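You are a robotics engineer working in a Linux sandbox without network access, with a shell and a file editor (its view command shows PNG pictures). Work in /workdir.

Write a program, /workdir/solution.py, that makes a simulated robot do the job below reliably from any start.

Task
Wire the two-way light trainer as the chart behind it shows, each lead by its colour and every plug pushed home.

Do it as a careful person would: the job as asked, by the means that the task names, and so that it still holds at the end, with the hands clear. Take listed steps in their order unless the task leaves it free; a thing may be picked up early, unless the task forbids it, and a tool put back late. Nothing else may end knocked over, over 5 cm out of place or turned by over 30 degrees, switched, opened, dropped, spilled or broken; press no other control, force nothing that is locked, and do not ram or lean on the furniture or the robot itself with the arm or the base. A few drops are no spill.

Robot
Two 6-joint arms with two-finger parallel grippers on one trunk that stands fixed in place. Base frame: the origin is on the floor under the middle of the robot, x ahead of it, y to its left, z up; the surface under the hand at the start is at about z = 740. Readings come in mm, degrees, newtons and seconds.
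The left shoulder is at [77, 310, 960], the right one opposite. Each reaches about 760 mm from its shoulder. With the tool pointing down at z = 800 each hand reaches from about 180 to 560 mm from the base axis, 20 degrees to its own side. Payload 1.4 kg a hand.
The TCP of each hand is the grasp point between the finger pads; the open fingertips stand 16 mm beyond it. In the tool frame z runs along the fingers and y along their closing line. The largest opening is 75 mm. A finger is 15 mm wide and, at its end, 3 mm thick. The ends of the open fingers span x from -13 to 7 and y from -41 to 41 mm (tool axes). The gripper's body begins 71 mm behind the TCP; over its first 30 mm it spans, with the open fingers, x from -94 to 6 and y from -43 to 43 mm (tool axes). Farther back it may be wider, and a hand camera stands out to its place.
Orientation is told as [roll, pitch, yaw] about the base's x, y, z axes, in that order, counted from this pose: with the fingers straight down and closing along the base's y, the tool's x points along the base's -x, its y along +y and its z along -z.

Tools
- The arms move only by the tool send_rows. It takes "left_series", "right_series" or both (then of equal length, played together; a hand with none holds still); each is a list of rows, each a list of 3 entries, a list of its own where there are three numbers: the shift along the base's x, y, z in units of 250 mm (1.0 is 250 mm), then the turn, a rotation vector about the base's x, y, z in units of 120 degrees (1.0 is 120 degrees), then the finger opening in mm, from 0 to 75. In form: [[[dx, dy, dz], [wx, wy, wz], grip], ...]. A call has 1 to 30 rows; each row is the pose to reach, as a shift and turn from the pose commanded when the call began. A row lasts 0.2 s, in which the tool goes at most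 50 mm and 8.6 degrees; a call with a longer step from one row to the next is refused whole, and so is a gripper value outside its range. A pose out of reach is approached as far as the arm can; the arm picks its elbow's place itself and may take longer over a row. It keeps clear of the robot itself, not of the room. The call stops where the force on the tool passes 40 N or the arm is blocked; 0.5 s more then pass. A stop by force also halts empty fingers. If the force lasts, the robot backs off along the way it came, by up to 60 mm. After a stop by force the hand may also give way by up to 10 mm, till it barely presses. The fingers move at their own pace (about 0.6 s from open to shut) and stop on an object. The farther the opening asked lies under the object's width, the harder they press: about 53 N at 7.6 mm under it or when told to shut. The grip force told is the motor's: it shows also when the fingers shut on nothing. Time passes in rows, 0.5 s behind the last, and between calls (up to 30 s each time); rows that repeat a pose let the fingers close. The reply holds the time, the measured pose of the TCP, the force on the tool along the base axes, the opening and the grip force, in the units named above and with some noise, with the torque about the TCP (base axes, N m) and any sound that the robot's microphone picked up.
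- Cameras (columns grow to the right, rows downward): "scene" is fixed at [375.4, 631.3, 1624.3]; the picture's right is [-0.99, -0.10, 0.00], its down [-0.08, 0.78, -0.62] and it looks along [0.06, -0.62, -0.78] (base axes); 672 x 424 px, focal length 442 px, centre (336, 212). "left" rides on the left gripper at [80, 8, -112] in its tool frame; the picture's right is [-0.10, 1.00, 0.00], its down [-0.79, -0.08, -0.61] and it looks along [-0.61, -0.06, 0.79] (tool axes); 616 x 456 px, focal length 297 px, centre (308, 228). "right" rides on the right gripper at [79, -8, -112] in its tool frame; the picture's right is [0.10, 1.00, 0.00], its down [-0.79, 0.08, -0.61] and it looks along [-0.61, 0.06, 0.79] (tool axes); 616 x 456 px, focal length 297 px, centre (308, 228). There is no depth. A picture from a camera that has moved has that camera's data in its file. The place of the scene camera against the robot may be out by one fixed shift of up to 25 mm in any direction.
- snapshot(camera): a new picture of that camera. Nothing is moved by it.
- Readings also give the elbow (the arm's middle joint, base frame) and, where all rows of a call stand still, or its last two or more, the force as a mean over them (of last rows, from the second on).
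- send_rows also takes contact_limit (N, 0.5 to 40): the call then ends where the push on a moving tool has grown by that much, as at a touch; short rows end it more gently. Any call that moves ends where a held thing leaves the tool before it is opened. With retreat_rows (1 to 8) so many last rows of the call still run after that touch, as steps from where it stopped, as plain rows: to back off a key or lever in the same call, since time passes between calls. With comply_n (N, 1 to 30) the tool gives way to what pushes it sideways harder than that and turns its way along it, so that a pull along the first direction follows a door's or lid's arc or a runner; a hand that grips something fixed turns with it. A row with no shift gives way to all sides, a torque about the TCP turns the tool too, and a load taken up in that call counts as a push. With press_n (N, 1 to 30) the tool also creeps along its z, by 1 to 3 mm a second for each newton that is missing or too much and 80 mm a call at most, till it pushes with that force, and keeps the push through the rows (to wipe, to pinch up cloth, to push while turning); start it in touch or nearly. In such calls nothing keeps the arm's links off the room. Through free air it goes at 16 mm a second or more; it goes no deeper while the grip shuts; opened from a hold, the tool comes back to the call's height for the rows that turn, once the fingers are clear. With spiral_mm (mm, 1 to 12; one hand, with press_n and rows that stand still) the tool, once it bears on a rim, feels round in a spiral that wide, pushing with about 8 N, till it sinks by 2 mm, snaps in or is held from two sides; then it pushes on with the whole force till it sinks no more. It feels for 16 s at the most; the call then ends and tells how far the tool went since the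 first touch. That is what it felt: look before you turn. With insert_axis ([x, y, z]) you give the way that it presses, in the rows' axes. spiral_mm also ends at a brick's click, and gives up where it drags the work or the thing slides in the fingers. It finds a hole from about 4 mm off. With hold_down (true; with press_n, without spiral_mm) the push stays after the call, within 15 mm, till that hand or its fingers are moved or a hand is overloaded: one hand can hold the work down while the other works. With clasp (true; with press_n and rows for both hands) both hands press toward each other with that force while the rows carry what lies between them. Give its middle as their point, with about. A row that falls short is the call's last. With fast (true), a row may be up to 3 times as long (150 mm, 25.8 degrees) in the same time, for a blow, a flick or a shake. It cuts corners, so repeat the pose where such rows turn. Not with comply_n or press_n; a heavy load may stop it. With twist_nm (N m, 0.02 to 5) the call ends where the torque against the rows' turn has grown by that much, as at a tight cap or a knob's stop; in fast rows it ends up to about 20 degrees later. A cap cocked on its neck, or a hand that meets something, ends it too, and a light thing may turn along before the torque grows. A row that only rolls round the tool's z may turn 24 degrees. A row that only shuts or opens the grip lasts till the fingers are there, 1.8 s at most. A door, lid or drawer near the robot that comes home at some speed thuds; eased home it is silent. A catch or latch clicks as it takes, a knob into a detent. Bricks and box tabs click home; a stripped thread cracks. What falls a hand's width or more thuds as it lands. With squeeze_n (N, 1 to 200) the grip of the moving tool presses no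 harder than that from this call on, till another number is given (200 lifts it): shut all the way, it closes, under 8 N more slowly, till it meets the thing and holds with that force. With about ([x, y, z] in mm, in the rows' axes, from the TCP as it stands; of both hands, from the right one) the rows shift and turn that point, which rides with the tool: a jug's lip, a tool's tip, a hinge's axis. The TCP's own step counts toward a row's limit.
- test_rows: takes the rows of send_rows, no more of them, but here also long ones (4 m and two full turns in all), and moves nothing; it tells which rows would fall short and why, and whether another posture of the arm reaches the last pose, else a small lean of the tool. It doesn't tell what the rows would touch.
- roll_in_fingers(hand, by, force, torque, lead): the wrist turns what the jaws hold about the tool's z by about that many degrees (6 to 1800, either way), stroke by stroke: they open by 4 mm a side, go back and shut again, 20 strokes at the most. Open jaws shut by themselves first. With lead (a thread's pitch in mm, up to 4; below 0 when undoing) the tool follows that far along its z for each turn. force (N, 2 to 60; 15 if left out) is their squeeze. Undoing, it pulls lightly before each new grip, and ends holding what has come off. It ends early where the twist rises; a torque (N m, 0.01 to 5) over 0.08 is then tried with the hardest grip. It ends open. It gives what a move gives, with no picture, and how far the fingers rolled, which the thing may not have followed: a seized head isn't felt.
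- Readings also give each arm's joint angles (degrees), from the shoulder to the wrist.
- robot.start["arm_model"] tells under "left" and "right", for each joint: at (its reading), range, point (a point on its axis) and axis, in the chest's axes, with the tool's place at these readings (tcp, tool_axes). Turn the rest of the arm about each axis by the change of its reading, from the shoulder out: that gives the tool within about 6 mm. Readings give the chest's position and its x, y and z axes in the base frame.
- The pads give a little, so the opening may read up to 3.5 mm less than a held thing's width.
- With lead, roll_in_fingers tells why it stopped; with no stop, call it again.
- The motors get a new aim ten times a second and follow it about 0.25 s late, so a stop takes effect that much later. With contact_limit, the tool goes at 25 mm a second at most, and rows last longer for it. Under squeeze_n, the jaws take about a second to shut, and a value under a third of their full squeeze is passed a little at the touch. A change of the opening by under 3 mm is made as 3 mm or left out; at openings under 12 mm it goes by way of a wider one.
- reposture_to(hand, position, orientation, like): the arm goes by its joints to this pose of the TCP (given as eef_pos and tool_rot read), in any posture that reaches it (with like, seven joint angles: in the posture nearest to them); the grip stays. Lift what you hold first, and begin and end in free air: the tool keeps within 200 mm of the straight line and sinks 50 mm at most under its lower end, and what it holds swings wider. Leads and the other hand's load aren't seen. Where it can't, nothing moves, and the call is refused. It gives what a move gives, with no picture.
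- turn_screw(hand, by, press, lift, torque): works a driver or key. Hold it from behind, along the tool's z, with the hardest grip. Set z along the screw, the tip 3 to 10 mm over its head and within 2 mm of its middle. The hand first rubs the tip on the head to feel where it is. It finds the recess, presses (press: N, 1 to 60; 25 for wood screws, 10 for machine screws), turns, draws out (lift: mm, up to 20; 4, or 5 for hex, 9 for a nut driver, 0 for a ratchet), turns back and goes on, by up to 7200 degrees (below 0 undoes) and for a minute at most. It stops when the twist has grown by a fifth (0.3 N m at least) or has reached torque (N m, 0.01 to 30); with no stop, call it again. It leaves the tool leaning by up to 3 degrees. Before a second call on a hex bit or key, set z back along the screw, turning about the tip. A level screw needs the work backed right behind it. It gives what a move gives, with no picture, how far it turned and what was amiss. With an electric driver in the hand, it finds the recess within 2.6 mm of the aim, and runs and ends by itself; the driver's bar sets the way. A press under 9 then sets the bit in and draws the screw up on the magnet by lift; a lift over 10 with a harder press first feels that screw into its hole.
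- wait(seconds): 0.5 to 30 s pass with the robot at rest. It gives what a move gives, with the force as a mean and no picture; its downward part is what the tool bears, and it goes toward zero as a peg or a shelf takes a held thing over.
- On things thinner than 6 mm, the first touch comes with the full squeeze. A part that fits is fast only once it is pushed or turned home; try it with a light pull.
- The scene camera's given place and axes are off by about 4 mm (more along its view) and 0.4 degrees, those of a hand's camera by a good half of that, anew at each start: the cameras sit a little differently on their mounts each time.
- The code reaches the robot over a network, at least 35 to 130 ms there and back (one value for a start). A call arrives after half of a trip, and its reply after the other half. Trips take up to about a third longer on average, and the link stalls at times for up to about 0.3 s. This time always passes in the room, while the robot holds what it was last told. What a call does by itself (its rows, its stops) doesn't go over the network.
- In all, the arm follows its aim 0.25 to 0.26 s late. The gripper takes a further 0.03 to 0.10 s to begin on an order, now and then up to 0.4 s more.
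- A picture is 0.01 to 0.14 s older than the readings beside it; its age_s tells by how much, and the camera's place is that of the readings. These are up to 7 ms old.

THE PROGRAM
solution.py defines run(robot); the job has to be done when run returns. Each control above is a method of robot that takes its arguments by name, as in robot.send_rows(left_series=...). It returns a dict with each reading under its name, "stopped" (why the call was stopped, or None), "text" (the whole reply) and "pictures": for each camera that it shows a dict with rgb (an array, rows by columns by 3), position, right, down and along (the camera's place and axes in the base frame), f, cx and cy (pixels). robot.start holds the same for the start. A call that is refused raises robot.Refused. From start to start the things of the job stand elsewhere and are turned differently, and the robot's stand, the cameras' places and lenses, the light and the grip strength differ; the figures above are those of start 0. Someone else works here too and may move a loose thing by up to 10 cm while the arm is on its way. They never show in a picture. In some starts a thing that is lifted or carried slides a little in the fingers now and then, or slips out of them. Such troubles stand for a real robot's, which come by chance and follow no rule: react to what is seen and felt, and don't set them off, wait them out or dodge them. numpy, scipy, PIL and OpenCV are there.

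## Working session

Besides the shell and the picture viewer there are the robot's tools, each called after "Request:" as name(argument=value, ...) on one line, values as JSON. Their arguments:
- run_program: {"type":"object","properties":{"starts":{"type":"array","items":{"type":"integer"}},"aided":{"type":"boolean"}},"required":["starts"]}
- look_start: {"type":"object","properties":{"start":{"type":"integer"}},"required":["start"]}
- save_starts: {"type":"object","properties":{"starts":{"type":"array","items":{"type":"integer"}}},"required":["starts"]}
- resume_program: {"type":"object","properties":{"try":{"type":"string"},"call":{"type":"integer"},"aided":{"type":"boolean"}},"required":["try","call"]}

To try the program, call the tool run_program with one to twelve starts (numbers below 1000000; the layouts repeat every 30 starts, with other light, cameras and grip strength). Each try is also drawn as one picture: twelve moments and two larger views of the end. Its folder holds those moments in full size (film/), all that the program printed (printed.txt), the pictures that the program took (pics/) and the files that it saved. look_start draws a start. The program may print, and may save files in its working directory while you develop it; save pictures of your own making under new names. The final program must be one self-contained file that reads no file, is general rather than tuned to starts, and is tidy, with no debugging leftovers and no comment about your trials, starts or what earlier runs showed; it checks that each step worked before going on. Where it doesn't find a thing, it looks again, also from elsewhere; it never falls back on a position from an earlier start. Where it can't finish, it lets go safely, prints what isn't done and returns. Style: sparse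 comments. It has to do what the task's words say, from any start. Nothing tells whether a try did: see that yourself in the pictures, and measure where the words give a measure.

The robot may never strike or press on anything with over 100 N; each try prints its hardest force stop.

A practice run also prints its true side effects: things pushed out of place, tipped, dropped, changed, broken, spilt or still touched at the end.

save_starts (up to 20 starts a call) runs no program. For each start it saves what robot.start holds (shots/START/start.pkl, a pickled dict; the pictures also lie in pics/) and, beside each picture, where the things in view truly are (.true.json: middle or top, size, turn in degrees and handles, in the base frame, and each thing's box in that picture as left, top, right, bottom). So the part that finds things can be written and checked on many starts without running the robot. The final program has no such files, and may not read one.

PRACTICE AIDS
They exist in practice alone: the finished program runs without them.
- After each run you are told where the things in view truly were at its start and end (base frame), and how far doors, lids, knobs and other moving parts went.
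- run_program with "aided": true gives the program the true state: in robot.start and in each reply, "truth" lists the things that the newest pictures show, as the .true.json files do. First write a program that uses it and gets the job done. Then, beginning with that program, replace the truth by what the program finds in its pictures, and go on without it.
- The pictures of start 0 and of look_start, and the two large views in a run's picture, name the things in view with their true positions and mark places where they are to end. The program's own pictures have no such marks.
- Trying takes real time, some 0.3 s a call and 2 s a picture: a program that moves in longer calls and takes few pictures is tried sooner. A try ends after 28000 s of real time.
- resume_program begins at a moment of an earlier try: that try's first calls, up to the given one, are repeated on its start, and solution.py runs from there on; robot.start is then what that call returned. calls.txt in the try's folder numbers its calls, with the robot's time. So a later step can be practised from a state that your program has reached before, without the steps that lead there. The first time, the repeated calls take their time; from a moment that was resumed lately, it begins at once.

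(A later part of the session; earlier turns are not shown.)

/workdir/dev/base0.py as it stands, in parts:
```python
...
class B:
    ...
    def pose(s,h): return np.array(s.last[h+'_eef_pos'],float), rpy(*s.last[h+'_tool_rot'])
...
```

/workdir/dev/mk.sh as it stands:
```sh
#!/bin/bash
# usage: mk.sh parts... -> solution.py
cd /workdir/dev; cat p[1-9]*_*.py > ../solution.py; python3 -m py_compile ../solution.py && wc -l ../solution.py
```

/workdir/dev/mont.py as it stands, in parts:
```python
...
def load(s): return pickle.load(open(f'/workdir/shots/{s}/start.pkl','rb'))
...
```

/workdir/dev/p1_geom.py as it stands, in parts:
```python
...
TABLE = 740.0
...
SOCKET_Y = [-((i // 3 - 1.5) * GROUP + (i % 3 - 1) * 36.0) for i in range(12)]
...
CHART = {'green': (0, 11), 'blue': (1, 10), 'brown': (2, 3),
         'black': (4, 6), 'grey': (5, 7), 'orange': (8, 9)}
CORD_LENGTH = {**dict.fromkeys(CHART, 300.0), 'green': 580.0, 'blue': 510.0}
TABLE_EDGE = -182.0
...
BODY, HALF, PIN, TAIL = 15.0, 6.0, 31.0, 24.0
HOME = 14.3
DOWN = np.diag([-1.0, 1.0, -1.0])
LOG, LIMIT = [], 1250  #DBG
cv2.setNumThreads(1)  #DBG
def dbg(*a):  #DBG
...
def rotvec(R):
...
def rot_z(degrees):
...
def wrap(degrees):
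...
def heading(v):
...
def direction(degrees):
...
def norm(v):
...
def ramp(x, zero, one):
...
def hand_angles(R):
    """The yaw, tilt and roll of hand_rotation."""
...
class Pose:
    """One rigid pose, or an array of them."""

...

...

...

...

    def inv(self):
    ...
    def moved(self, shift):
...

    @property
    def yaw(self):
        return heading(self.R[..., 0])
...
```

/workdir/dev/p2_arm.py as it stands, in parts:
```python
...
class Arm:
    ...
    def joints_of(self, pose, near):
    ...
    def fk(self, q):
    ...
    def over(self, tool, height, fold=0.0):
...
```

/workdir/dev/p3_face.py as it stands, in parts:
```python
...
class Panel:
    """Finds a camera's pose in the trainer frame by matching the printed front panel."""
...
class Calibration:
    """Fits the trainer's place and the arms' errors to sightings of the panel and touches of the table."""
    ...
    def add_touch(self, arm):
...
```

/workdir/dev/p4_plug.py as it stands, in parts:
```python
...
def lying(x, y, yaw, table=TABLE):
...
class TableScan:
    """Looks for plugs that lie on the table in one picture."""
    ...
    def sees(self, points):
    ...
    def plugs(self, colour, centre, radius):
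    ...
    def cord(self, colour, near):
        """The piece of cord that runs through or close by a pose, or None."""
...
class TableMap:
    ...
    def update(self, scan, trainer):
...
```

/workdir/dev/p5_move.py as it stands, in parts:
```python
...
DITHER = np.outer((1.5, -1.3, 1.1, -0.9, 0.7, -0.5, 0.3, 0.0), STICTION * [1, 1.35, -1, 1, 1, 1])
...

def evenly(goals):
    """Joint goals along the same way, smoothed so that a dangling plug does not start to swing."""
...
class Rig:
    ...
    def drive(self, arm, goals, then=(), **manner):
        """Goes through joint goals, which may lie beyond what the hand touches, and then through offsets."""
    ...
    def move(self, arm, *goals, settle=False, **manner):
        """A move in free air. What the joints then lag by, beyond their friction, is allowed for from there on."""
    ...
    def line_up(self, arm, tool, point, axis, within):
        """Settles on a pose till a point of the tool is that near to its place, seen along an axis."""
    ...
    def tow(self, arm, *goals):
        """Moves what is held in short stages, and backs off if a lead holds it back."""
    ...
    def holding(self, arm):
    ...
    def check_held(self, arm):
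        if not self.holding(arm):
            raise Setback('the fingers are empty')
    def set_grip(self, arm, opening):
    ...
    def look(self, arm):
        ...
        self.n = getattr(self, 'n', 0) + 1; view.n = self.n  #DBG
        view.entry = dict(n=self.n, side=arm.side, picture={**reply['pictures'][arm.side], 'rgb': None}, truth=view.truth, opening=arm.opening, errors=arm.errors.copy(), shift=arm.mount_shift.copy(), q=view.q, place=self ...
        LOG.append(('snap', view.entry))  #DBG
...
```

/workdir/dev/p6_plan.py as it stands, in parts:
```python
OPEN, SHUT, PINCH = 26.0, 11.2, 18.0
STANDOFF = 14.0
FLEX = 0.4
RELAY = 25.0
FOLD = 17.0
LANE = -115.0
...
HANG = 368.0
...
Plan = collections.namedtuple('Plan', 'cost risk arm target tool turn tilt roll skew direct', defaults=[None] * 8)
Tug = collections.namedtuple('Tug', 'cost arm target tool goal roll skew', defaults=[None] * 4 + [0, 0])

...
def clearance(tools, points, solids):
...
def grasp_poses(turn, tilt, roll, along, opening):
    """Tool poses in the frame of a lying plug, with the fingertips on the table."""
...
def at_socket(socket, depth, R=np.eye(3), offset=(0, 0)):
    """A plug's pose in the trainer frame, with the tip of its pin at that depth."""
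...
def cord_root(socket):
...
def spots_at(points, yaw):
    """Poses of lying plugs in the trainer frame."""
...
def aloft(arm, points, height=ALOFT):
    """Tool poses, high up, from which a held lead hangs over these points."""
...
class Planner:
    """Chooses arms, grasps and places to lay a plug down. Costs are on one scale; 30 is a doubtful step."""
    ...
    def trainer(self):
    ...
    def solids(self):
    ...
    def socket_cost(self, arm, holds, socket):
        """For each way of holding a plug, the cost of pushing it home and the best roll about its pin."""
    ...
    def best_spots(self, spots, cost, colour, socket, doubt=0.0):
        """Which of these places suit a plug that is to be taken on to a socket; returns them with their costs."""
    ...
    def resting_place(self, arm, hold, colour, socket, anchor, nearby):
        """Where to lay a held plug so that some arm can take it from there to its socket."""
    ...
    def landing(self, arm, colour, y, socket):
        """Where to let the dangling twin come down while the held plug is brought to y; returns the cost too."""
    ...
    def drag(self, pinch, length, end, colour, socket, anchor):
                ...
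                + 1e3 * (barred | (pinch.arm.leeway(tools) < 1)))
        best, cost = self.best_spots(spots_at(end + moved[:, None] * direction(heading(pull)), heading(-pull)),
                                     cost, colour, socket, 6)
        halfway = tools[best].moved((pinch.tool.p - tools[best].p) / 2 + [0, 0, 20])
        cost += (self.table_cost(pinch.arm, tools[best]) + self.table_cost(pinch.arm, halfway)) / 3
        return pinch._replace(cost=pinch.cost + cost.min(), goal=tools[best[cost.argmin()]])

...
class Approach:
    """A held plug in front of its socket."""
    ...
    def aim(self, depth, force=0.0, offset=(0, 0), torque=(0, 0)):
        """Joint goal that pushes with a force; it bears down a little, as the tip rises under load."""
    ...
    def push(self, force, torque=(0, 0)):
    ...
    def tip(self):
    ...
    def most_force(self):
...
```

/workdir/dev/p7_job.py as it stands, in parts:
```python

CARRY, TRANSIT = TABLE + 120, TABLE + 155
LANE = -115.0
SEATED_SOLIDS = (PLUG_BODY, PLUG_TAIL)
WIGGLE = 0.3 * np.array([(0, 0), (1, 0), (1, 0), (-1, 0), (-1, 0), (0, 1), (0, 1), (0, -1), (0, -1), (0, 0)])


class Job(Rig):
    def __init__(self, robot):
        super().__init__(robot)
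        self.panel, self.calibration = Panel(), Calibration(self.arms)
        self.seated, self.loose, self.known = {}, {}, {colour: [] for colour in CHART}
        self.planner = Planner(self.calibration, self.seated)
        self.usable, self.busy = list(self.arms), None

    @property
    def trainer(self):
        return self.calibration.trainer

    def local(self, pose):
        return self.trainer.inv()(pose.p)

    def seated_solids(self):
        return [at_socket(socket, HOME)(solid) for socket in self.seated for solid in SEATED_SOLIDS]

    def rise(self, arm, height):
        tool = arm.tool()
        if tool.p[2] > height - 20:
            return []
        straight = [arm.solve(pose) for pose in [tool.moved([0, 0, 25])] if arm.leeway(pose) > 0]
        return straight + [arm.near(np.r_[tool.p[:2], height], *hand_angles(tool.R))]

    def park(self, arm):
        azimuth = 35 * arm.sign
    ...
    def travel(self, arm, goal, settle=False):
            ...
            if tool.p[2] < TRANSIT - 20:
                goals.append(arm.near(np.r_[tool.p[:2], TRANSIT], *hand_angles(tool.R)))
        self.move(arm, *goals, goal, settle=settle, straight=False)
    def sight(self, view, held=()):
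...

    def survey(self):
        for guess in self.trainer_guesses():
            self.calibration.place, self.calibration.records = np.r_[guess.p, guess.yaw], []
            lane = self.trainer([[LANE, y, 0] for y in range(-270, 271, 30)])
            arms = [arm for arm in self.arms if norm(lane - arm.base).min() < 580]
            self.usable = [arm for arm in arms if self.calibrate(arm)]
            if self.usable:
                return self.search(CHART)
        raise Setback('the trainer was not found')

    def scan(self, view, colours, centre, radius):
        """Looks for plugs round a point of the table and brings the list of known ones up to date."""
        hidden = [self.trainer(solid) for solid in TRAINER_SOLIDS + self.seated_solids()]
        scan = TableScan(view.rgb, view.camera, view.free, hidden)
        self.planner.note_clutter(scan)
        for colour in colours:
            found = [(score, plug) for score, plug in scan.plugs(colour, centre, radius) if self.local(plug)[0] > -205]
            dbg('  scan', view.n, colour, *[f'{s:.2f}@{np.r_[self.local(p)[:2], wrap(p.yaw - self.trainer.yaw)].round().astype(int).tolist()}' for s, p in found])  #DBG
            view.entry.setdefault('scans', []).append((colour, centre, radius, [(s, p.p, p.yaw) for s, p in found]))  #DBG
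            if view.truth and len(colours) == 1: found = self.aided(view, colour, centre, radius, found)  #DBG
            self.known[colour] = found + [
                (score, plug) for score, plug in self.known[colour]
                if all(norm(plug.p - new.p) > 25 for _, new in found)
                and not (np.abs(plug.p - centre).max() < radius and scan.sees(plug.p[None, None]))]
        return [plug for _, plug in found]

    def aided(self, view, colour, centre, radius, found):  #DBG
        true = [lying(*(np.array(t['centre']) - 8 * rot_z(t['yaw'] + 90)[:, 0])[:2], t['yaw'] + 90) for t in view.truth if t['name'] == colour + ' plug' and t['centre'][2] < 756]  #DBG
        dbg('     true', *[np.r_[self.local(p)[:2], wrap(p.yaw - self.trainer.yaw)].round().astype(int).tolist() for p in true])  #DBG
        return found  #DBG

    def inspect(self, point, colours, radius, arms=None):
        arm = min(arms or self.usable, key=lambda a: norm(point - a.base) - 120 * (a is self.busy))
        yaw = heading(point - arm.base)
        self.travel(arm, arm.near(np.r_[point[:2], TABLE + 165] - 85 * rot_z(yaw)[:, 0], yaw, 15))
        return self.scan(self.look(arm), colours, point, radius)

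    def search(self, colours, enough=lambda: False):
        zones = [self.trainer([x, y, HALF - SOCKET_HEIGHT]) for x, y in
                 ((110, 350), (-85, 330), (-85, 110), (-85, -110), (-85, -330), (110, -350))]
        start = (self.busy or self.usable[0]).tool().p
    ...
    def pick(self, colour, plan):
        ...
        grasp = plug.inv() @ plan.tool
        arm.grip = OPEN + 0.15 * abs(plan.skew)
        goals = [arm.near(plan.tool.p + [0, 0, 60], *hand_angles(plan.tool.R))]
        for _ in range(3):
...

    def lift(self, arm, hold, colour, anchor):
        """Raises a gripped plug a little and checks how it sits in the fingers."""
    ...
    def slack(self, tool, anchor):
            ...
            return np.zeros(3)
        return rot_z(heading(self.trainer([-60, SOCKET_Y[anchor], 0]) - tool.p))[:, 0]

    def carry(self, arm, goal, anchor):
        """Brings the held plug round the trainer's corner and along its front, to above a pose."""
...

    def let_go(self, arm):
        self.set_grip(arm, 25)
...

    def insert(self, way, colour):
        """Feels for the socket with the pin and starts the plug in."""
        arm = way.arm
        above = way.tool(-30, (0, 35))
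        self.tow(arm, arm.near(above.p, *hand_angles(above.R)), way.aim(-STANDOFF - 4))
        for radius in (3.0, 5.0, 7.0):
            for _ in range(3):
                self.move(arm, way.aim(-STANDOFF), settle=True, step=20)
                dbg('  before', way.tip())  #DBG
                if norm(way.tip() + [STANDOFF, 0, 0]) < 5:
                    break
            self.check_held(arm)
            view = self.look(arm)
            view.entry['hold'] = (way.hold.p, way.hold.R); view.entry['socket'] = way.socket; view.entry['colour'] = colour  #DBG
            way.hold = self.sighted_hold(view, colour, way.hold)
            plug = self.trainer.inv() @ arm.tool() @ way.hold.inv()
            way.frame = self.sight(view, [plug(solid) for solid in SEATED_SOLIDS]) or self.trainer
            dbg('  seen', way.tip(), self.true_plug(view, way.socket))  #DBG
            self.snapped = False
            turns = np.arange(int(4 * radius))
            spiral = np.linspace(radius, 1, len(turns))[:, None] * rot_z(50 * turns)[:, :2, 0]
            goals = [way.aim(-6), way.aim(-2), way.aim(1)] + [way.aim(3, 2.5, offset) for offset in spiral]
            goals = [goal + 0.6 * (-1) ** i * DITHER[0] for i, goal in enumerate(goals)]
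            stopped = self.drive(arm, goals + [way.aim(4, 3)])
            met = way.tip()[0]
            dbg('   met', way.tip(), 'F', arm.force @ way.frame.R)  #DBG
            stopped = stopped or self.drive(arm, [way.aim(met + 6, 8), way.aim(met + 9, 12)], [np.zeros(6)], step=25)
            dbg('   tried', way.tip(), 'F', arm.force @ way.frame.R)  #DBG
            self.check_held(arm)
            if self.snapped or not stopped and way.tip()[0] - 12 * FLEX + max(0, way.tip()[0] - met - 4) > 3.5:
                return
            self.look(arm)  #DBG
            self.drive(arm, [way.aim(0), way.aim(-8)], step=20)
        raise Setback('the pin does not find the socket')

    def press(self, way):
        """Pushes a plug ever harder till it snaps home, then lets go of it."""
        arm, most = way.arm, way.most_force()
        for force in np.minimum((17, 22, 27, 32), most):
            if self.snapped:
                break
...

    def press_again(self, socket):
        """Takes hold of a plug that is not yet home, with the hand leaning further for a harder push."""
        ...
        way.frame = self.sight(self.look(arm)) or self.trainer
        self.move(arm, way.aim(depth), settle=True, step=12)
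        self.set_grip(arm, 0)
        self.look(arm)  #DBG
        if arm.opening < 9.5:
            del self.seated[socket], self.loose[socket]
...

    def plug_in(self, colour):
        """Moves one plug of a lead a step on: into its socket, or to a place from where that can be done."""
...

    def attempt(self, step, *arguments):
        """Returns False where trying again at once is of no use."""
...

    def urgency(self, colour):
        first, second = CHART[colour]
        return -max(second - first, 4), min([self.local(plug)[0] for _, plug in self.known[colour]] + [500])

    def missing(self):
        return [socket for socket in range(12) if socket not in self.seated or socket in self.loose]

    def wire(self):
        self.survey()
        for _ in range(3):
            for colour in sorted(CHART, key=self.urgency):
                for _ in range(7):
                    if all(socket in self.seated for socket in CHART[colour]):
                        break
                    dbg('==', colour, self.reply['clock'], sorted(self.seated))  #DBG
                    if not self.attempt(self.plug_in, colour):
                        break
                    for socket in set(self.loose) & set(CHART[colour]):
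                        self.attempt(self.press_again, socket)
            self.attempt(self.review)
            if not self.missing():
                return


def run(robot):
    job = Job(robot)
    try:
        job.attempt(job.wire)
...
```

```bash
cd /workdir/dev && python3 - <<'EOF'
s=open('p6_plan.py').read()
s=s.replace("Tug = collections.namedtuple('Tug', 'cost arm target tool goal roll skew', defaults=[None] * 4 + [0, 0])",
"Tug = collections.namedtuple('Tug', 'cost arm target tool goal spot roll skew', defaults=[None] * 5 + [0, 0])")
s=s.replace('''        best, cost = self.best_spots(spots_at(end + moved[:, None] * direction(heading(pull)), heading(-pull)),
                                     cost, colour, socket, 6)
''','''        spots = spots_at(end + moved[:, None] * direction(heading(pull)), heading(-pull))
        best, cost = self.best_spots(spots, cost, colour, socket, 6)
''')
s=s.replace('''        return pinch._replace(cost=pinch.cost + cost.min(), goal=tools[best[cost.argmin()]])''',
'''        i = best[cost.argmin()]
        return pinch._replace(cost=pinch.cost + cost.min(), goal=tools[i], spot=self.trainer @ spots[i])''')
open('p6_plan.py','w').write(s)
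s=open('p5_move.py').read()
s=s.replace('''def evenly(goals):''','''def shaken(goals):
    return [goal + 0.6 * (-1) ** i * DITHER[0] for i, goal in enumerate(goals)]


def evenly(goals):''')
open('p5_move.py','w').write(s)

old=open('p7_job.py').read()
def part(a,b): return old[old.index(a):old.index(b)]
new='''

CARRY, TRANSIT = TABLE + 120, TABLE + 155
SEATED_SOLIDS = (PLUG_BODY, PLUG_TAIL)
WIGGLE = 0.3 * np.array([(0, 0), (1, 0), (1, 0), (-1, 0), (-1, 0), (0, 1), (0, 1), (0, -1), (0, -1), (0, 0)])
PECKS = (((0, 0), (0, 0), (0, -2.5), (0, 2.5)), ((0, 0), (0, 0), (-2.5, 0), (2.5, 0), (0, -5), (0, 5)))
ZONES = np.array([(100, 370, 0), (-85, 330, 0), (-85, 110, 0), (-85, -110, 0), (-85, -330, 0), (100, -370, 0)])

Choice = collections.namedtuple('Choice', 'rank doubt plug plan socket')


def is_short(colour):
    return CORD_LENGTH[colour] < HANG


def round_the_corner(x, y):
    """Stops, in the trainer frame, on the way from a point out into the lane before the panel."""
    if x > -50 and abs(y) > 250:
        side = np.sign(y) * max(abs(y), 335)
        return [(x, side), (LANE + 20, side)]
    return [(LANE + 20, y)] if x > -70 else []


class Job(Rig):
    def __init__(self, robot):
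        super().__init__(robot)
        self.panel, self.calibration = Panel(), Calibration(self.arms)
        self.seated, self.loose, self.far_socket = {}, {}, {}
        self.known = {colour: [] for colour in CHART}
        self.planner, self.busy = Planner(self.calibration, self.seated), None

'''+part("    @property\n    def trainer","    def rise")+'''    def rise(self, arm, height):
        tool = arm.tool()
        if tool.p[2] > height - 20:
            return []
        return [arm.solve(pose) for pose in [tool.moved([0, 0, 25])] if arm.leeway(pose, FOLD) > 0] + [arm.over(tool, height)]

'''+part("    def park","    def survey").replace("arm.near(np.r_[tool.p[:2], TRANSIT], *hand_angles(tool.R))","arm.over(tool, TRANSIT)")+'''    def survey(self):
        for guess in self.trainer_guesses():
            self.calibration.place, self.calibration.records = np.r_[guess.p, guess.yaw], []
            lane = self.trainer([[LANE, y, 0] for y in range(-270, 271, 30)])
            self.planner.arms = [arm for arm in self.arms if norm(lane - arm.base).min() < 580 and self.calibrate(arm)]
            if self.planner.arms:
                for zone in self.zones():
                    self.inspect(zone, CHART)
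                return
        raise Setback('the trainer was not found')

    def zones(self, anchor=None):
        start = self.busy.tool().p if anchor is None else self.trainer(cord_root(anchor))
        return sorted(self.trainer(ZONES), key=lambda zone: norm(zone - start))

    def scan(self, arm):
        view = self.look(arm)
        self.view = view  #DBG
        hidden = [self.trainer(solid) for solid in TRAINER_SOLIDS + self.seated_solids()]
        return TableScan(view.rgb, view.camera, view.free, hidden)

    def plugs_in(self, scan, colour, centre, radius):  #DBG
        found, view = scan.plugs(colour, centre, radius), self.view  #DBG
        show = lambda p: str(np.r_[self.local(p)[:2], wrap(p.yaw - self.trainer.yaw)].round().astype(int).tolist()).replace(' ', '')  #DBG
        true = [lying(*(np.array(t['centre']) - 8 * rot_z(t['yaw'] + 90)[:, 0])[:2], t['yaw'] + 90) for t in view.truth or [] if t['name'] == colour + ' plug' and t['centre'][2] < 770]  #DBG
        dbg('  scan', view.n, colour, *[f'{p.score:.2f}/{p.dirt:.2f}@{show(p.pose)}' for p in found], *(['true'] if true else []), *map(show, true))  #DBG
        view.entry.setdefault('scans', []).append((colour, centre, radius, [(p.score, p.pose.p, p.pose.yaw) for p in found]))  #DBG
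        return found  #DBG

    def inspect(self, point, colours=()):
        """Looks down on a part of the table, and brings the map and the known plugs up to date."""
        point, yaw = np.r_[point[:2], TABLE + HALF], self.trainer.yaw
        arm = min(self.planner.arms, key=lambda a: norm(point - a.base) - 120 * (a is self.busy))
        arm.grip = 50
        self.travel(arm, arm.near(np.r_[point[:2], TRANSIT] - 15 * direction(yaw), yaw, 0))
        scan, new = self.scan(arm), []
        self.planner.table.update(scan, self.trainer)
        for colour in colours:
            found = [plug for plug in self.plugs_in(scan, colour, point, 180) if self.local(plug.pose)[0] > TABLE_EDGE - 10]
            self.known[colour] = found + [
                old for old in self.known[colour] if all(norm(old.pose.p - plug.pose.p) > 25 for plug in found)
                and not (np.abs(old.pose.p - point).max() < 160 and scan.sees(old.pose.p[None, None]))]
            new += found
        return new

    def forget(self, colour, pose):
        self.known[colour] = [plug for plug in self.known[colour] if norm(plug.pose.p - pose.p) > 12]

    def openings(self, colour, plug):
        """The sockets that a plug may go to, each with a cost that keeps a long lead free of loops."""
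        sockets = [socket for socket in CHART[colour] if socket not in self.seated]
        if len(sockets) == 1 or is_short(colour):
            return [(socket, 0) for socket in sockets]
        y = self.local(max(self.known[colour], key=lambda other: other.score).pose)[1]
        far = self.far_socket.setdefault(colour, max(sockets, key=lambda socket: abs(SOCKET_Y[socket] - y)))
        x, y, _ = self.trainer.inv()([other.pose.p for other in [plug] + self.known[colour] if other is plug or other.score > 0.5]).T
        way = x + np.abs(y - SOCKET_Y[far])
        return [(far, 30 * (way[0] > way.min()))]

    def choose(self, colour, anchor):
        """The most promising known plug of a colour, with a socket and a plan for it."""
        choices, landings = [], {}
        for plug in self.known[colour]:
            doubt = 60 * ramp(plug.score, 0.6, 0.3) + 70 * max(0, plug.dirt - 0.08)
            for socket, extra in self.openings(colour, plug):
                plan = self.planner.pick(plug.pose, socket)
                if anchor is None and is_short(colour) and plan.arm:
                    if (plan.arm, socket) not in landings:
                        twin = sum(CHART[colour]) - socket
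                        landings[plan.arm, socket] = self.planner.landing(plan.arm, colour, SOCKET_Y[socket], twin)[0]
                    extra = min(landings[plan.arm, socket], 40) / 2
                choices.append(Choice(min(plan.cost, 65) + doubt + extra + 50 * (plug.score < 0.45), doubt, plug, plan, socket))
        return min(choices, key=lambda choice: choice.rank, default=None)

    def find(self, colour, anchor):
        """Looks at the most promising plug, or else further afield, till the choice rests on a new picture."""
        zones, new = self.zones(anchor), []
        for _ in range(14):
            choice = self.choose(colour, anchor)
            if choice and not any(choice.plug is plug for plug in new):
                self.forget(colour, choice.plug.pose)
                new += self.inspect(choice.plug.pose.p, [colour])
            elif zones and (not choice or choice.plug.score < 0.45):
                new += self.inspect(zones.pop(0), [colour])
            else:
                return choice
        return None

    def grasp(self, plan, locate):
        """Shuts the fingers on a thing on the table, after a last look from close by; returns where it lay."""
        arm, target = plan.arm, plan.target
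        grasp = target.inv() @ plan.tool
        self.planner.failures.append(plan)
        self.travel(arm, arm.over(plan.tool, plan.tool.p[2] + 70))
        for _ in range(3):
            self.move(arm, arm.solve((target @ grasp).moved([0, 0, 24])), settle=True, step=25)
            target = locate(self.scan(arm), target)
            if target is None:
                raise Setback('the lead is not where it was')
            if norm((arm.tool().p - (target @ grasp).p)[:2]) < 7:
                break
        self.line_up(arm, (target @ grasp).moved([0, 0, 17]), [2, 0, 16], [0, 0, 1], 2.5)
        gap = self.set_down(arm, target @ grasp)
        dbg('  touch', target.inv()(arm.tool().p) - grasp.p, 'gap', gap, 'F', arm.force)  #DBG
        if gap > 6.5:
            raise Setback('the fingers stand on something')
        if abs(gap) < 3:
            self.calibration.add_touch(arm)
        self.set_grip(arm, 0)
        dbg('  grip', arm.opening)  #DBG
        self.check_held(arm)
        return target

    def set_down(self, arm, tool):
        """Lowers the fingertips gently onto the table; returns how far above it they seem to be."""
        high, low, q = [arm.solve(tool.moved([0, 0, height])) for height in (12, 6, -2)]
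        press = q + arm.give(q, np.array([0, 0, -3.0]), [8, 0, 16])
        if self.drive(arm, shaken([high, *np.linspace(low, press, 5)[:-1]]) + [press], 0.8 * DITHER[2:], step=16):
            raise Setback('the hand met something on its way down')
        return arm.tool()(fingertips(arm.opening))[:, 2].min() - TABLE

    def pick(self, colour, plan):
        """Grips a lying plug; returns the tool's pose in the plug's frame."""
        def locate(scan, near):
            return next((plug.pose for plug in self.plugs_in(scan, colour, near.p, 36)
                         if norm(plug.pose.p - near.p) < 16 and abs(wrap(plug.pose.yaw - near.yaw)) < 20), None)

        arm = plan.arm
        arm.grip, arm.load = OPEN + 0.15 * abs(plan.skew), 9.5
        plug = self.grasp(plan, locate)
        self.forget(colour, plan.target)
        return grasp_poses(plan.turn, plan.tilt, 0, plug.inv()(arm.tool()([2, 0, 16]))[0], SHUT)

    def tug(self, colour, tug):
        """Draws a plug into the open by its cord."""
        arm = tug.arm
        arm.grip, arm.load = PINCH, 1.2
        self.grasp(tug, lambda scan, near: scan.cord(colour, near))
        if arm.opening > 6.5:
            raise Setback('there is more than the cord between the fingers')
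        self.known[colour].insert(0, Plug(0.7, tug.spot, 0))
        self.tow(arm, *[arm.solve(pose) for pose in (arm.tool().moved([0, 0, 20]), tug.goal.moved([0, 0, 12]), tug.goal)])
        self.let_go(arm)

'''+part("    def lift","    def carry").replace("self.trainer([-60, SOCKET_Y[anchor], 0])","self.trainer(cord_root(anchor))").replace("rot_z(heading(self.trainer(cord_root(anchor)) - tool.p))[:, 0]","direction(heading(self.trainer(cord_root(anchor)) - tool.p))")+'''    def staging(self, goal):
        """The pose in the lane from which a held plug is lowered to a goal."""
        x, y, _ = self.local(goal)
        return Pose(np.r_[self.trainer([min(x, LANE + 20), y, 0])[:2], CARRY], goal.R)

    def carry(self, arm, goal, anchor):
        """Brings the held plug round the trainer's corner and along its front, to above a pose."""
        tool, last = arm.tool(), self.staging(goal)
        here = self.trainer.inv()(tool.p + 20 * self.slack(tool, anchor))[:2]
        stops = [self.trainer([x, y, 0]) for x, y in [here, *round_the_corner(*here)]]
        if norm((last.p - stops[-1])[:2]) > 150:
            stops.append(0.4 * stops[-1] + 0.6 * last.p)
        yaw, tilt, _ = hand_angles(tool.R)
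        self.tow(arm, *[arm.near(np.r_[stop[:2], CARRY], yaw, tilt) for stop in stops], arm.over(last, CARRY))

    def between(self, arm, a, b):
        """Joint goals along the straight way from one pose to another."""
        first, turn = hand_angles(a.R), wrap(hand_angles(b.R) - hand_angles(a.R))
        return [arm.near(a.p + (b.p - a.p) * s, *(first + turn * s)) for s in (1 / 3, 2 / 3, 1)]

    def fly(self, arm, goal, colour, socket):
        """Carries a short lead through the air, and lays its dangling plug in the open on the way down to a goal."""
        cost, spot = self.planner.landing(arm, colour, self.local(goal)[1], socket)
        dbg('  landing', cost, self.local(spot)[:2], wrap(spot.yaw - self.trainer.yaw))  #DBG
        if cost > 500:
            return self.carry(arm, goal, None)
        tool, pin, onward = arm.tool(), spot([PIN, 0, 0]), -spot.R[:, 0]
        start = next((plug.pose([PIN, 0, 0]) for plug in self.known[colour] if norm(plug.pose.p - tool.p) < 130), tool.p)
        self.tow(arm, *self.between(arm, tool, aloft(arm, start)))
        stops = [aloft(arm, self.trainer([x, y, 0])) for x, y in round_the_corner(*self.trainer.inv()(start)[:2])[-1:]]
        across = stops + [aloft(arm, pin - 25 * onward)]
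        down = [aloft(arm, pin + ahead * onward, TABLE + HANG - ahead) for ahead in (-25, 25, 80)]
        for poses in (across, down):
            self.film(arm)  #DBG
            self.move(arm, *evenly([arm.cmd] + [arm.over(pose, pose.p[2]) for pose in poses]))
            self.check_held(arm)
        self.film(arm)  #DBG
        self.known[colour] = [Plug(0.7, spot, 0)]
        self.tow(arm, *self.between(arm, down[-1], self.staging(goal)))

    def film(self, arm):  #DBG
        if FILM:  #DBG
            truth = self.robot.snapshot(camera='scene').get('truth') or []  #DBG
            dbg('   film', self.local(arm.tool()), *[(t['name'][:3], self.trainer.inv()(np.array(t['centre'], float)).round().astype(int).tolist(), round(wrap(t['yaw'] + 90 - self.trainer.yaw))) for t in truth if t['name'] == self.colour + ' plug'])  #DBG

    def bring(self, arm, goal, colour, socket, anchor):
        if anchor is None and is_short(colour):
            self.fly(arm, goal, colour, sum(CHART[colour]) - socket)
        else:
            self.carry(arm, goal, anchor)

    def lay_down(self, arm, hold, colour, socket, anchor, nearby=False):
        spot = self.planner.resting_place(arm, hold, colour, socket, anchor, nearby)
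        tool = spot @ hold
        if not nearby:
            self.bring(arm, tool, colour, socket, anchor)
        elif norm((tool.p - arm.tool().p)[:2]) < 100 and self.local(arm.tool())[0] < -50:
            self.tow(arm, arm.over(tool, max(arm.tool().p[2], tool.p[2] + 40)))
        else:
            self.carry(arm, tool, anchor)
        self.tow(arm, arm.solve(tool.moved([0, 0, 24])))
        self.set_down(arm, tool)
        self.known[colour].insert(0, Plug(1.0, arm.tool() @ hold.inv(), 0))
        self.let_go(arm)

'''+part("    def let_go","    def insert")+'''    def insert(self, way, colour):
        """Starts the held plug in its socket, trying round about where the pin meets the rim."""
        arm, above = way.arm, way.tool(-30, (0, 35))
        self.tow(arm, arm.over(above, above.p[2], FOLD), way.aim(-STANDOFF - 4))
        for offsets in PECKS:
            self.line_up(arm, way.tool(-STANDOFF), way.pin, way.frame.R[:, 0], 5)
            self.check_held(arm)
            view = self.look(arm)
            view.entry['hold'] = (way.hold.p, way.hold.R); view.entry['socket'] = way.socket; view.entry['colour'] = colour  #DBG
            way.hold = self.sighted_hold(view, colour, way.hold)
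            plug = self.trainer.inv() @ arm.tool() @ way.hold.inv()
            way.frame = self.sight(view, [plug(solid) for solid in SEATED_SOLIDS]) or self.trainer
            dbg('  seen', way.tip(), self.true_plug(view, way.socket))  #DBG
            for i, offset in enumerate(offsets):
                depth = self.peck(way, offset)
                if depth is None:
                    return
                if i == 0:
                    # Where the pin met the rim tells how far along the camera's line of sight the plug sits.
                    way.hold = Pose(np.clip(depth, -6, 6) * np.array([1, 0, -0.55])) @ way.hold
        self.move(arm, way.aim(-STANDOFF - 4), step=20)
        raise Setback('the pin does not find the socket')

    def peck(self, way, offset):
        """Tries the pin once; returns None if it has gone in, or else the depth at which it was stopped."""
        arm, self.snapped = way.arm, False
        self.line_up(arm, way.tool(-8, offset), way.pin, way.frame.R[:, 0], 1.2)
        goals = shaken([way.aim(depth, 0, offset) for depth in range(-6, 9, 2)])
        stopped = self.drive(arm, goals + [way.aim(8, 2.5, offset)])
        met = way.tip()[0]
        dbg('   met', offset, way.tip(), 'F', arm.force @ way.frame.R)  #DBG
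        stopped = stopped or self.drive(arm, [way.aim(met + 6, 8), way.aim(met + 9, 12)], [np.zeros(6)], step=25)
        tried = way.tip()[0]
        dbg('   tried', way.tip(), 'F', arm.force @ way.frame.R)  #DBG
        self.check_held(arm)
        if self.snapped or not stopped and (tried - met > 5.5 or tried > 12):
            return None
        self.look(arm)  #DBG
        self.drive(arm, [way.aim(0), way.aim(-9)], step=20)
        return tried - 3.7

    def press(self, way):
        """Pushes a plug ever harder till it snaps home, then lets go of it."""
        arm = way.arm
        for force in np.minimum((17, 22, 26, 30), way.most_force()):
            stopped = self.drive(arm, [way.push(force, torque) for torque in WIGGLE[:3 if self.snapped else None]], step=25)
            dbg('   push', force, way.tip(), 'F', arm.force @ way.frame.R, self.snapped)  #DBG
            if stopped or self.snapped:
                break
        if self.snapped and not stopped:
            self.drive(arm, [way.push(force + 2)] * 2)
        depth = 2.5 + (HOME if self.snapped else min(way.tip()[0] - FLEX * norm(arm.force), HOME))
        self.drive(arm, [way.aim(depth + 2, min(5, norm(arm.force))), way.aim(depth)], 0.55 * DITHER[1:], step=25)
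        dbg('   eased', way.tip(), 'F', arm.force @ way.frame.R)  #DBG
        depth = way.tip()[0]
        if not self.snapped and depth < 7 and self.holding(arm):
            self.drive(arm, [way.aim(-5), way.aim(-STANDOFF - 4)], step=15)
            raise Setback('the plug has not gone in')
        self.loose.pop(way.socket, None)
        if not self.snapped:
            self.loose[way.socket] = np.clip(depth - 2, 9, HOME)
        self.seated[way.socket] = next(colour for colour in CHART if way.socket in CHART[colour])
        self.let_go(arm)

'''+part("    def press_again","    def plug_in").replace("self.usable","self.planner.arms").replace("arm.grip = OPEN\n","arm.grip, arm.load = OPEN, 9.5\n").replace("if arm.opening < 9.5:","if not self.holding(arm):").replace("        self.move(arm, way.aim(depth), settle=True, step=12)\n","        self.line_up(arm, way.tool(depth, (0, 18)), [2, 0, 16], [0, 0, 1], 3)\n        self.move(arm, way.aim(depth), settle=True, step=12)\n")+'''    def plug_in(self, colour, plan, socket, anchor):
        """Picks a plug up and puts it in its socket, or where it can be taken to there."""
        arm, hold = plan.arm, self.pick(colour, plan)
        try:
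            hold = self.lift(arm, hold, colour, anchor)
            (cost,), (roll,) = self.planner.socket_cost(arm, hold[None], socket)
            if plan.turn or not plan.direct and cost >= RELAY or not np.isfinite(cost):
                return self.lay_down(arm, hold, colour, socket, anchor)
            way = Approach(arm, self.trainer, hold, socket, roll)
            self.bring(arm, way.tool(-STANDOFF), colour, socket, anchor)
            self.insert(way, colour)
            self.press(way)
        except Setback as setback:
            dbg('  setback with plug:', setback)  #DBG
            if self.holding(arm):
                self.lay_down(arm, hold, colour, socket, anchor, nearby=True)
            raise
        self.planner.failures.clear()

    def advance(self, colour):
        """Takes one step towards seating a plug of a lead."""
        anchor = next((socket for socket in CHART[colour] if socket in self.seated), None)
        if anchor is None and self.seated:
            middle = np.mean([SOCKET_Y[socket] for socket in CHART[colour]])
            points = self.trainer([[-90, middle + y, 0] for y in (-150, 150)])
            for point in sorted(points, key=lambda point: norm(point - self.busy.tool().p)):
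                self.inspect(point)
        choice = self.find(colour, anchor)
        plan, doubt = (choice.plan, choice.doubt) if choice else (Plan(np.inf, np.inf), 0)
        if choice and plan.arm: dbg(' plan', colour, choice.socket, plan.arm.side, plan.cost, plan.risk, doubt, self.local(plan.target)[:2], wrap(plan.target.yaw - self.trainer.yaw), 'turn/tilt/roll/skew', plan.turn, plan.tilt, plan.roll, plan.skew, plan.direct)  #DBG
        if plan.risk + doubt > 25 + 12 * sum(isinstance(failed, Tug) for failed in self.planner.failures):
            socket = choice.socket if choice else next(socket for socket in CHART[colour] if socket != anchor)
            tug = self.planner.tug(colour, socket, anchor, choice.plug.pose if choice and choice.plug.score > 0.4 else None)
            dbg(' tug', tug.cost, *([tug.arm.side, self.local(tug.target)[:2], self.local(tug.goal)[:2], self.local(tug.spot)[:2], wrap(tug.spot.yaw - self.trainer.yaw)] if tug.arm else []))  #DBG
            if tug.arm and tug.cost < plan.cost + doubt + 12:
                return self.tug(colour, tug)
        if not plan.arm:
            raise Lost('no plug within reach was found')
        self.plug_in(colour, plan, choice.socket, anchor)

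    def recover(self):
        """Lets go of what is held, from low over the table where that is free, and draws the hand up."""
        arm = self.busy
        tool = arm.tool()
        x, y, _ = self.local(tool)
        if self.holding(arm) and tool.p[2] > TABLE + 35 and (-170 < x < -55 or x > -170 and abs(y) > 310):
            self.drive(arm, [arm.over(tool, TABLE + 28)], step=15)
        if arm.grip < 25:
            self.set_grip(arm, 25)
        self.drive(arm, self.rise(arm, TRANSIT) or [arm.cmd], step=20)

'''+part("    def attempt","    def urgency").replace("self.usable","self.planner.arms")+'''    def urgency(self, colour):
        """Long leads come first, the one that lies further in the way before the other; then the middle ones."""
        if not is_short(colour):
            return min([abs(self.local(plug.pose)[1]) for plug in self.known[colour] if plug.score > 0.5] + [600])
        return 1000 + abs(sum(SOCKET_Y[socket] for socket in CHART[colour]))

'''+part("    def missing","    def wire")+'''    def wire(self):
        self.survey()
        for _ in range(3):
            for colour in sorted(CHART, key=self.urgency):
                self.planner.failures.clear()
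                for _ in range(9):
                    if all(socket in self.seated for socket in CHART[colour]):
                        break
                    if ONLY and colour not in ONLY: break  #DBG
                    self.colour = colour; dbg('==', colour, self.reply['clock'], sorted(self.seated))  #DBG
                    if not self.attempt(self.advance, colour):
                        break
                    for socket in set(self.loose) & set(CHART[colour]):
                        self.attempt(self.press_again, socket)
            self.attempt(self.review)
            if not self.missing() or ONLY:
                return


'''+old[old.index("def run(robot)"):]
open('p7_job.py','w').write(new)
s=open('p1_geom.py').read()
s=s.replace("LOG, LIMIT = [], 1250  #DBG","LOG, LIMIT, ONLY, FILM = [], 1250, (), False  #DBG")
open('p1_geom.py','w').write(s)
EOF
./mk.sh; python3 -m pyflakes ../solution.py 2>/dev/null | head
```

```text
1746 ../solution.py
```

```bash
cd /workdir/dev && sed -i "s/by=traceback.extract_stack()\[-2\].name)  #DBG/by=[f.name for f in traceback.extract_stack() if f.name not in ('scan', 'look')][-1])  #DBG/" p5_move.py && cat > t_plan2.py <<'EOF'
exec(open('lib.py').read())
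from truth import things
TR=pickle.load(open('trainers2.pkl','rb'))
class Bot:
    def __init__(s,st): s.start=st
class Dry(Job):
    def play(self,arm,path):
        for pose in path:
            assert norm(pose.p-arm.aim.p)<50.1 and norm(rotvec(pose.R@arm.aim.R.T))<8.6
            arm.aim=pose; self.trail.append((arm.leeway(pose),*self.local(pose)))
        arm.q=arm.cmd=arm.joints_of(arm.aim,arm.q); arm.force=np.zeros(3); arm.opening=11
for s in map(int,sys.argv[1:]) if len(sys.argv)>1 else range(30):
    st=pickle.load(open(f'../shots/{s}/start.pkl','rb'))
    J=Dry(Bot(st)); J.calibration.place=np.r_[TR[s][0],TR[s][1]]; J.planner.table.layers['wood'][J.planner.table.POINTS[...,0]>TABLE_EDGE]=1
    out=[]; t0=time.time()
    for t in things(s):
        if 'plug' not in t['name']: continue
        c=t['name'].split()[0]; yaw=t['yaw']+90; p=np.array(t['centre'])-8*rot_z(yaw)[:,0]
        J.known[c].append(Plug(0.9,lying(p[0],p[1],yaw),0))
    for c in sorted(CHART,key=J.urgency):
        ch=J.choose(c,None); pl=ch.plan
        txt=c[:3]+f'{ch.socket}'+(' NONE' if pl.arm is None else f"{pl.arm.side[0].upper()}{pl.risk:.0f}"+('' if pl.direct else '*')+('r' if pl.turn else ''))
        if pl.arm and is_short(c):
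            a=pl.arm; a.grip=0; a.q=a.cmd=a.over(pl.tool,800); a.aim=a.fk(a.q); J.trail=[]; J.forget(c,pl.target)
            hold=grasp_poses(pl.turn,pl.tilt,0,-3.,SHUT)
            goal=J.trainer@at_socket(ch.socket,-14)@hold if pl.direct else J.planner.resting_place(a,hold,c,ch.socket,None,False)@hold
            cost,spot=J.planner.landing(a,c,J.local(goal)[1],sum(CHART[c])-ch.socket)
            J.fly(a,goal,c,sum(CHART[c])-ch.socket); tr=np.array(J.trail)
            txt+=f'[{cost:.0f} {J.local(spot)[0]:.0f},{J.local(spot)[1]:.0f} l{tr[:,0].min():.0f} n{len(tr)}]'
        if not is_short(c):
            other=[p for p in J.known[c] if p is not ch.plug][0]; J.seated[ch.socket]=c
            p2=J.planner.pick(other.pose,sum(CHART[c])-ch.socket); txt+=f'/{p2.risk:.0f}'+('' if p2.direct else '*')
        for k in CHART[c]: J.seated[k]=c
        out.append(txt)
    print(s,' '.join(out),round(time.time()-t0))
EOF
timeout 570 python3 t_plan2.py
```

```text
Traceback (most recent call last):
  File "/workdir/dev/t_plan2.py", line 21, in <module>
    ch=J.choose(c,None); pl=ch.plan
                            ^^^^^^^
AttributeError: 'NoneType' object has no attribute 'plan'
```

```bash
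cd /workdir/dev && cat truth.py; python3 -c "
from truth import things
for s in range(30): print(s, sum('plug' in t['name'] for t in things(s)), end='; ')"
```

```text
import json,glob,numpy as np
def things(s):
    out={}
    for c in ('scene','left','right'):
        for t in json.load(open(f'/workdir/shots/{s}/pics/000_{c}.true.json'))['things']:
            out[(t['name'],tuple(t['centre']))]=t
    return list(out.values())
if __name__=='__main__':
    names=set()
    for s in range(32):
        T=things(s); names|={t['name'] for t in T}
        print(s,' | '.join(f"{t['name'][:3]} {t['centre'][0]:.0f},{t['centre'][1]:.0f},{t['centre'][2]:.0f} y{t['yaw']:.0f} t{t['tilt']}" for t in sorted(T,key=lambda t:t['name']) if 'plug' in t['name']))
    print(names)
0 10; 1 10; 2 10; 3 10; 4 10; 5 10; 6 10; 7 10; 8 10; 9 10; 10 10; 11 10; 12 10; 13 10; 14 10; 15 10; 16 10; 17 10; 18 10; 19 10; 20 10; 21 10; 22 10; 23 10; 24 10; 25 10; 26 10; 27 10; 28 10; 29 10; 
```

```bash
cd /workdir/dev && sed -i "s/        ch=J.choose(c,None); pl=ch.plan/        if not J.known[c]:\n            for k in CHART[c]: J.seated[k]=c\n            continue\n        ch=J.choose(c,None); pl=ch.plan/; s/if not is_short(c):$/if not is_short(c) and len(J.known[c])>1:/" t_plan2.py && timeout 570 python3 t_plan2.py
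```

```text
0 blu1R2/0 bla6R33[0 -114,203 l13 n86] gre5L0[5 -82,-123 l12 n87] bro3L0[0 -66,329 l9 n82] ora8R0[0 -82,-329 l7 n68] 2
1 blu1R3/2 bla4R26[0 -114,-167 l9 n84] gre5L4[20 -114,257 l14 n69] bro3L4[0 -66,329 l15 n79] ora8R10[0 -82,-329 l17 n69] 3
2 gre11L0* blu1R0*/6 bla4R9[1 -66,-157 l6 n83] gre5L0[4 -74,-143 l17 n84] bro2 NONE ora8R5[0 -82,-329 l12 n65] 2
3 blu1R2/0 gre11L0*/11 bla4R4[0 -114,-167 l11 n81] gre5L2[20 -114,257 l16 n72] ora8R2[0 -82,-329 l16 n68] 2
4 blu1R0/0 bla4R14[0 -114,-167 l4 n84] gre5L0[20 -114,257 l7 n70] bro3L0[0 -66,329 l13 n75] ora8R14[0 -82,-329 l11 n65] 3
5 gre11 NONE blu1R20*/inf* bla4R3[0 -114,-167 l4 n85] gre7L4[0 -114,167 l5 n67] bro3L0[0 -66,329 l6 n74] ora8R9[0 -82,-329 l5 n69] 4
6 blu1R2/11 bla6R14[0 -114,203 l13 n94] gre5L2[4 -90,-133 l11 n84] bro3L0[0 -66,329 l9 n81] ora8R27[0 -82,-329 l6 n76] 4
7 blu1R0*/5 bla6R1[2 -82,163 l11 n88] gre7L1[0 -114,167 l6 n74] bro3L5[0 -66,329 l7 n83] ora8R0[0 -82,-329 l6 n65] 3
8 blu1R2/5 gre11R18/26 bla4R33[0 -114,-167 l7 n82] gre5L0[6 -90,-103 l16 n87] ora8R5[0 -82,-329 l10 n70] 3
9 blu1R5/inf* bla4R2[0 -114,-167 l4 n84] gre5L2[9 -106,-83 l13 n86] bro3L0[0 -66,329 l12 n82] ora8R8[0 -82,-329 l9 n65] 3
10 gre11R9/3 blu1R6/10 bla4R8[0 -114,-167 l7 n84] gre7L1[0 -114,167 l9 n76] ora8R0[0 -82,-329 l6 n69] 2
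11 blu1R2/13 bla6R11[0 -114,203 l9 n94] gre5L0[6 -90,-103 l19 n85] bro3L9[0 -66,329 l16 n81] ora8R0[0 -82,-329 l13 n64] 2
12 blu1R2/9 gre11R15 bla4R20[0 -114,-167 l4 n85] gre5L2[7 -90,-83 l13 n87] bro3L2[0 -66,329 l12 n73] ora8R0[0 -82,-329 l8 n67] 2
13 blu1R0*/0 bla4R22[0 -114,-167 l9 n83] gre7L0[1 -74,157 l14 n65] bro3L0[0 -66,329 l16 n80] ora8R2[0 -82,-329 l16 n66] 3
14 blu1R4*r/18 bla4R8[1 -74,-157 l7 n82] gre7L2[0 -114,167 l15 n82] bro3L14[0 -66,329 l12 n83] ora8R7[0 -82,-329 l13 n68] 3
15 blu1R3/0 bla4R11[1 -74,-157 l16 n82] gre5L0[5 -82,-113 l16 n84] bro3L3[0 -66,329 l5 n81] ora8R6[0 -82,-329 l9 n66] 3
16 blu1R2/3 bla6R0[0 -114,203 l14 n91] gre5L0[4 -82,-133 l12 n87] bro3L0[0 -66,329 l10 n74] ora8R6[0 -82,-329 l7 n64] 3
17 blu1R5/5 bla4R6[7 -66,-157 l4 n78] gre7R8[0 -114,167 l4 n73] bro2 NONE ora8R3[8 -66,-329 l3 n65] 2
18 blu1R2/10 bla4R9[0 -114,-167 l10 n79] gre5L0[20 -114,257 l15 n66] bro3L0[0 -66,329 l19 n79] ora8R0[0 -82,-329 l16 n67] 3
19 blu1R2/0 gre11L16* bla6R15[0 -114,203 l13 n86] gre5L0[4 -90,-133 l12 n87] bro3L1[0 -66,329 l10 n73] ora8R0[0 -82,-329 l6 n68] 3
20 blu1R0/8 bla4R3[0 -114,-167 l4 n84] gre5L0[7 -90,-93 l13 n87] bro3L0[0 -66,329 l12 n82] ora8R0[0 -82,-329 l7 n69] 3
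21 blu1R2*/9 bla4R0[0 -114,-167 l9 n84] gre7L6[0 -114,167 l6 n70] bro3L0[0 -66,329 l8 n73] ora8R0[0 -82,-329 l6 n69] 3
22 blu1R6/6 bla4R7[0 -114,-167 l10 n84] gre5L0[20 -114,257 l15 n70] bro3L0[0 -66,329 l19 n80] ora8R0[0 -82,-329 l16 n69] 3
23 gre11R6 blu1R7/10 bla4R4[0 -114,-167 l7 n83] gre5L0[6 -90,-103 l16 n87] bro3L0[0 -66,329 l13 n71] ora8R5[0 -82,-329 l10 n68] 3
24 blu1L19/0 bla4R0[0 -114,-167 l9 n82] gre7L4[0 -114,167 l6 n76] bro3L3[0 -66,329 l7 n81] ora8R5[0 -82,-329 l6 n71] 3
25 gre11 NONE blu1L6/0 bla6R23[7 -98,83 l5 n86] gre7L0[0 -114,167 l3 n67] bro3L8[0 -66,329 l10 n77] ora8R2[0 -114,-329 l5 n73] 3
26 blu1R2/5 bla4R3[0 -114,-167 l10 n82] gre5L0[20 -114,257 l15 n68] bro3L0[0 -66,329 l19 n80] ora8R23[0 -82,-329 l16 n74] 3
27 blu1R2/0 gre11R18 bla4 NONE gre5L4[22 -122,237 l20 n66] bro3L11[0 -66,329 l13 n81] ora8R15[0 -82,-329 l11 n69] 2
28 blu1R0/0 bla4R14[0 -114,-167 l4 n84] gre5L0[7 -98,-93 l14 n87] bro3L11[0 -66,329 l12 n84] ora8R2[0 -82,-329 l8 n71] 3
29 blu1R0*/9 bla4R0[0 -114,-167 l9 n84] gre7L0[0 -114,167 l3 n68] bro3L2[0 -66,329 l8 n71] ora8R0[0 -82,-329 l6 n72] 3
```

```bash
cd /workdir/dev && cat > t_plan3.py <<'EOF'
exec(open('t_plan2.py').read().split('for s in map')[0])
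for s,c in ((2,'brown'),(5,'green'),(5,'blue'),(17,'brown'),(25,'green'),(27,'black'),(0,'black'),(1,'black'),(8,'black'),(6,'orange'),(26,'orange'),(13,'black'),(14,'blue')):
    st=pickle.load(open(f'../shots/{s}/start.pkl','rb'))
    J=Dry(Bot(st)); J.calibration.place=np.r_[TR[s][0],TR[s][1]]
    for t in things(s):
        if t['name']!=c+' plug': continue
        yaw=t['yaw']+90; p=np.array(t['centre'])-8*rot_z(yaw)[:,0]; plug=lying(p[0],p[1],yaw)
        pl=J.planner.pick(plug,CHART[c][0])
        txt=''
        if pl.arm:
            loc=J.trainer.inv()@pl.tool[None]
            txt=f'{pl.arm.side} risk {pl.risk:.0f} t/t/r/s {pl.turn,pl.tilt,pl.roll,pl.skew} lee {pl.arm.leeway(pl.tool):.0f} hard {clearance(loc,J.planner.open_hand,J.planner.solids())} soft {clearance(loc,J.planner.open_hand,SOFT_SOLIDS)}'.replace('np.float64','')
        print(s,c,J.local(plug)[:2].round(),round(wrap(yaw-J.trainer.yaw)),[round(norm((p-a.base)[:2])) for a in J.arms],txt)
EOF
python3 t_plan3.py
```

```text
2 brown [206. 339.] -99 [663, 908] 
5 green [-16. 165.] -83 [401, 589] 
5 blue [ -42. -198.] 75 [599, 335] right risk 7 t/t/r/s ((0.0), (34.0), (-8.0), (0.0)) lee 5 hard [17.1] soft [99.]
5 blue [   2. -210.] 75 [636, 374] 
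17 brown [109. 328.] -87 [849, 637] 
17 brown [ 63. 326.] -87 [803, 606] 
25 green [-16.  56.] -113 [410, 621] 
27 black [  93. -222.] 115 [859, 588] 
27 black [ 135. -202.] 115 [875, 629] 
0 black [ 164. -272.] 122 [863, 577] right risk 33 t/t/r/s ((0.0), (25.0), (-16.0), (-30.0)) lee 13 hard [3.3] soft [5.8]
0 black [ 203. -247.] 122 [871, 615] right risk 34 t/t/r/s ((180.0), (34.0), (16.0), (-20.0)) lee 11 hard [13.2] soft [-22.9]
1 black [  54. -385.] 112 [989, 564] right risk 26 t/t/r/s ((0.0), (16.0), (-16.0), (-30.0)) lee 4 hard [99.] soft [99.]
1 black [  96. -368.] 112 [997, 595] right risk 22 t/t/r/s ((0.0), (6.0), (-16.0), (-20.0)) lee 2 hard [15.5] soft [99.]
8 black [ 147. -280.] 86 [883, 584] 
8 black [ 193. -283.] 86 [915, 630] right risk 33 t/t/r/s ((0.0), (34.0), (-16.0), (-30.0)) lee 15 hard [16.4] soft [-21.]
6 orange [ -56. -230.] 90 [696, 353] right risk 2 t/t/r/s ((0.0), (25.0), (0.0), (-10.0)) lee 30 hard [13.6] soft [99.]
6 orange [ -10. -230.] 90 [721, 399] 
26 orange [ -58. -235.] 107 [769, 408] right risk 8 t/t/r/s ((0.0), (25.0), (0.0), (-20.0)) lee 15 hard [12.1] soft [99.]
26 orange [ -13. -222.] 107 [783, 450] 
13 black [ 141. -336.] 98 [862, 611] right risk 22 t/t/r/s ((0.0), (34.0), (-16.0), (-30.0)) lee 23 hard [26.9] soft [99.]
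13 black [ 186. -329.] 98 [889, 656] 
14 blue [ -83. -256.] 124 [689, 375] right risk 4 t/t/r/s ((180.0), (25.0), (0.0), (0.0)) lee 30 hard [34.1] soft [99.]
14 blue [ -44. -231.] 124 [690, 416] right risk 9 t/t/r/s ((180.0), (34.0), (8.0), (0.0)) lee 30 hard [17.1] soft [99.]
```

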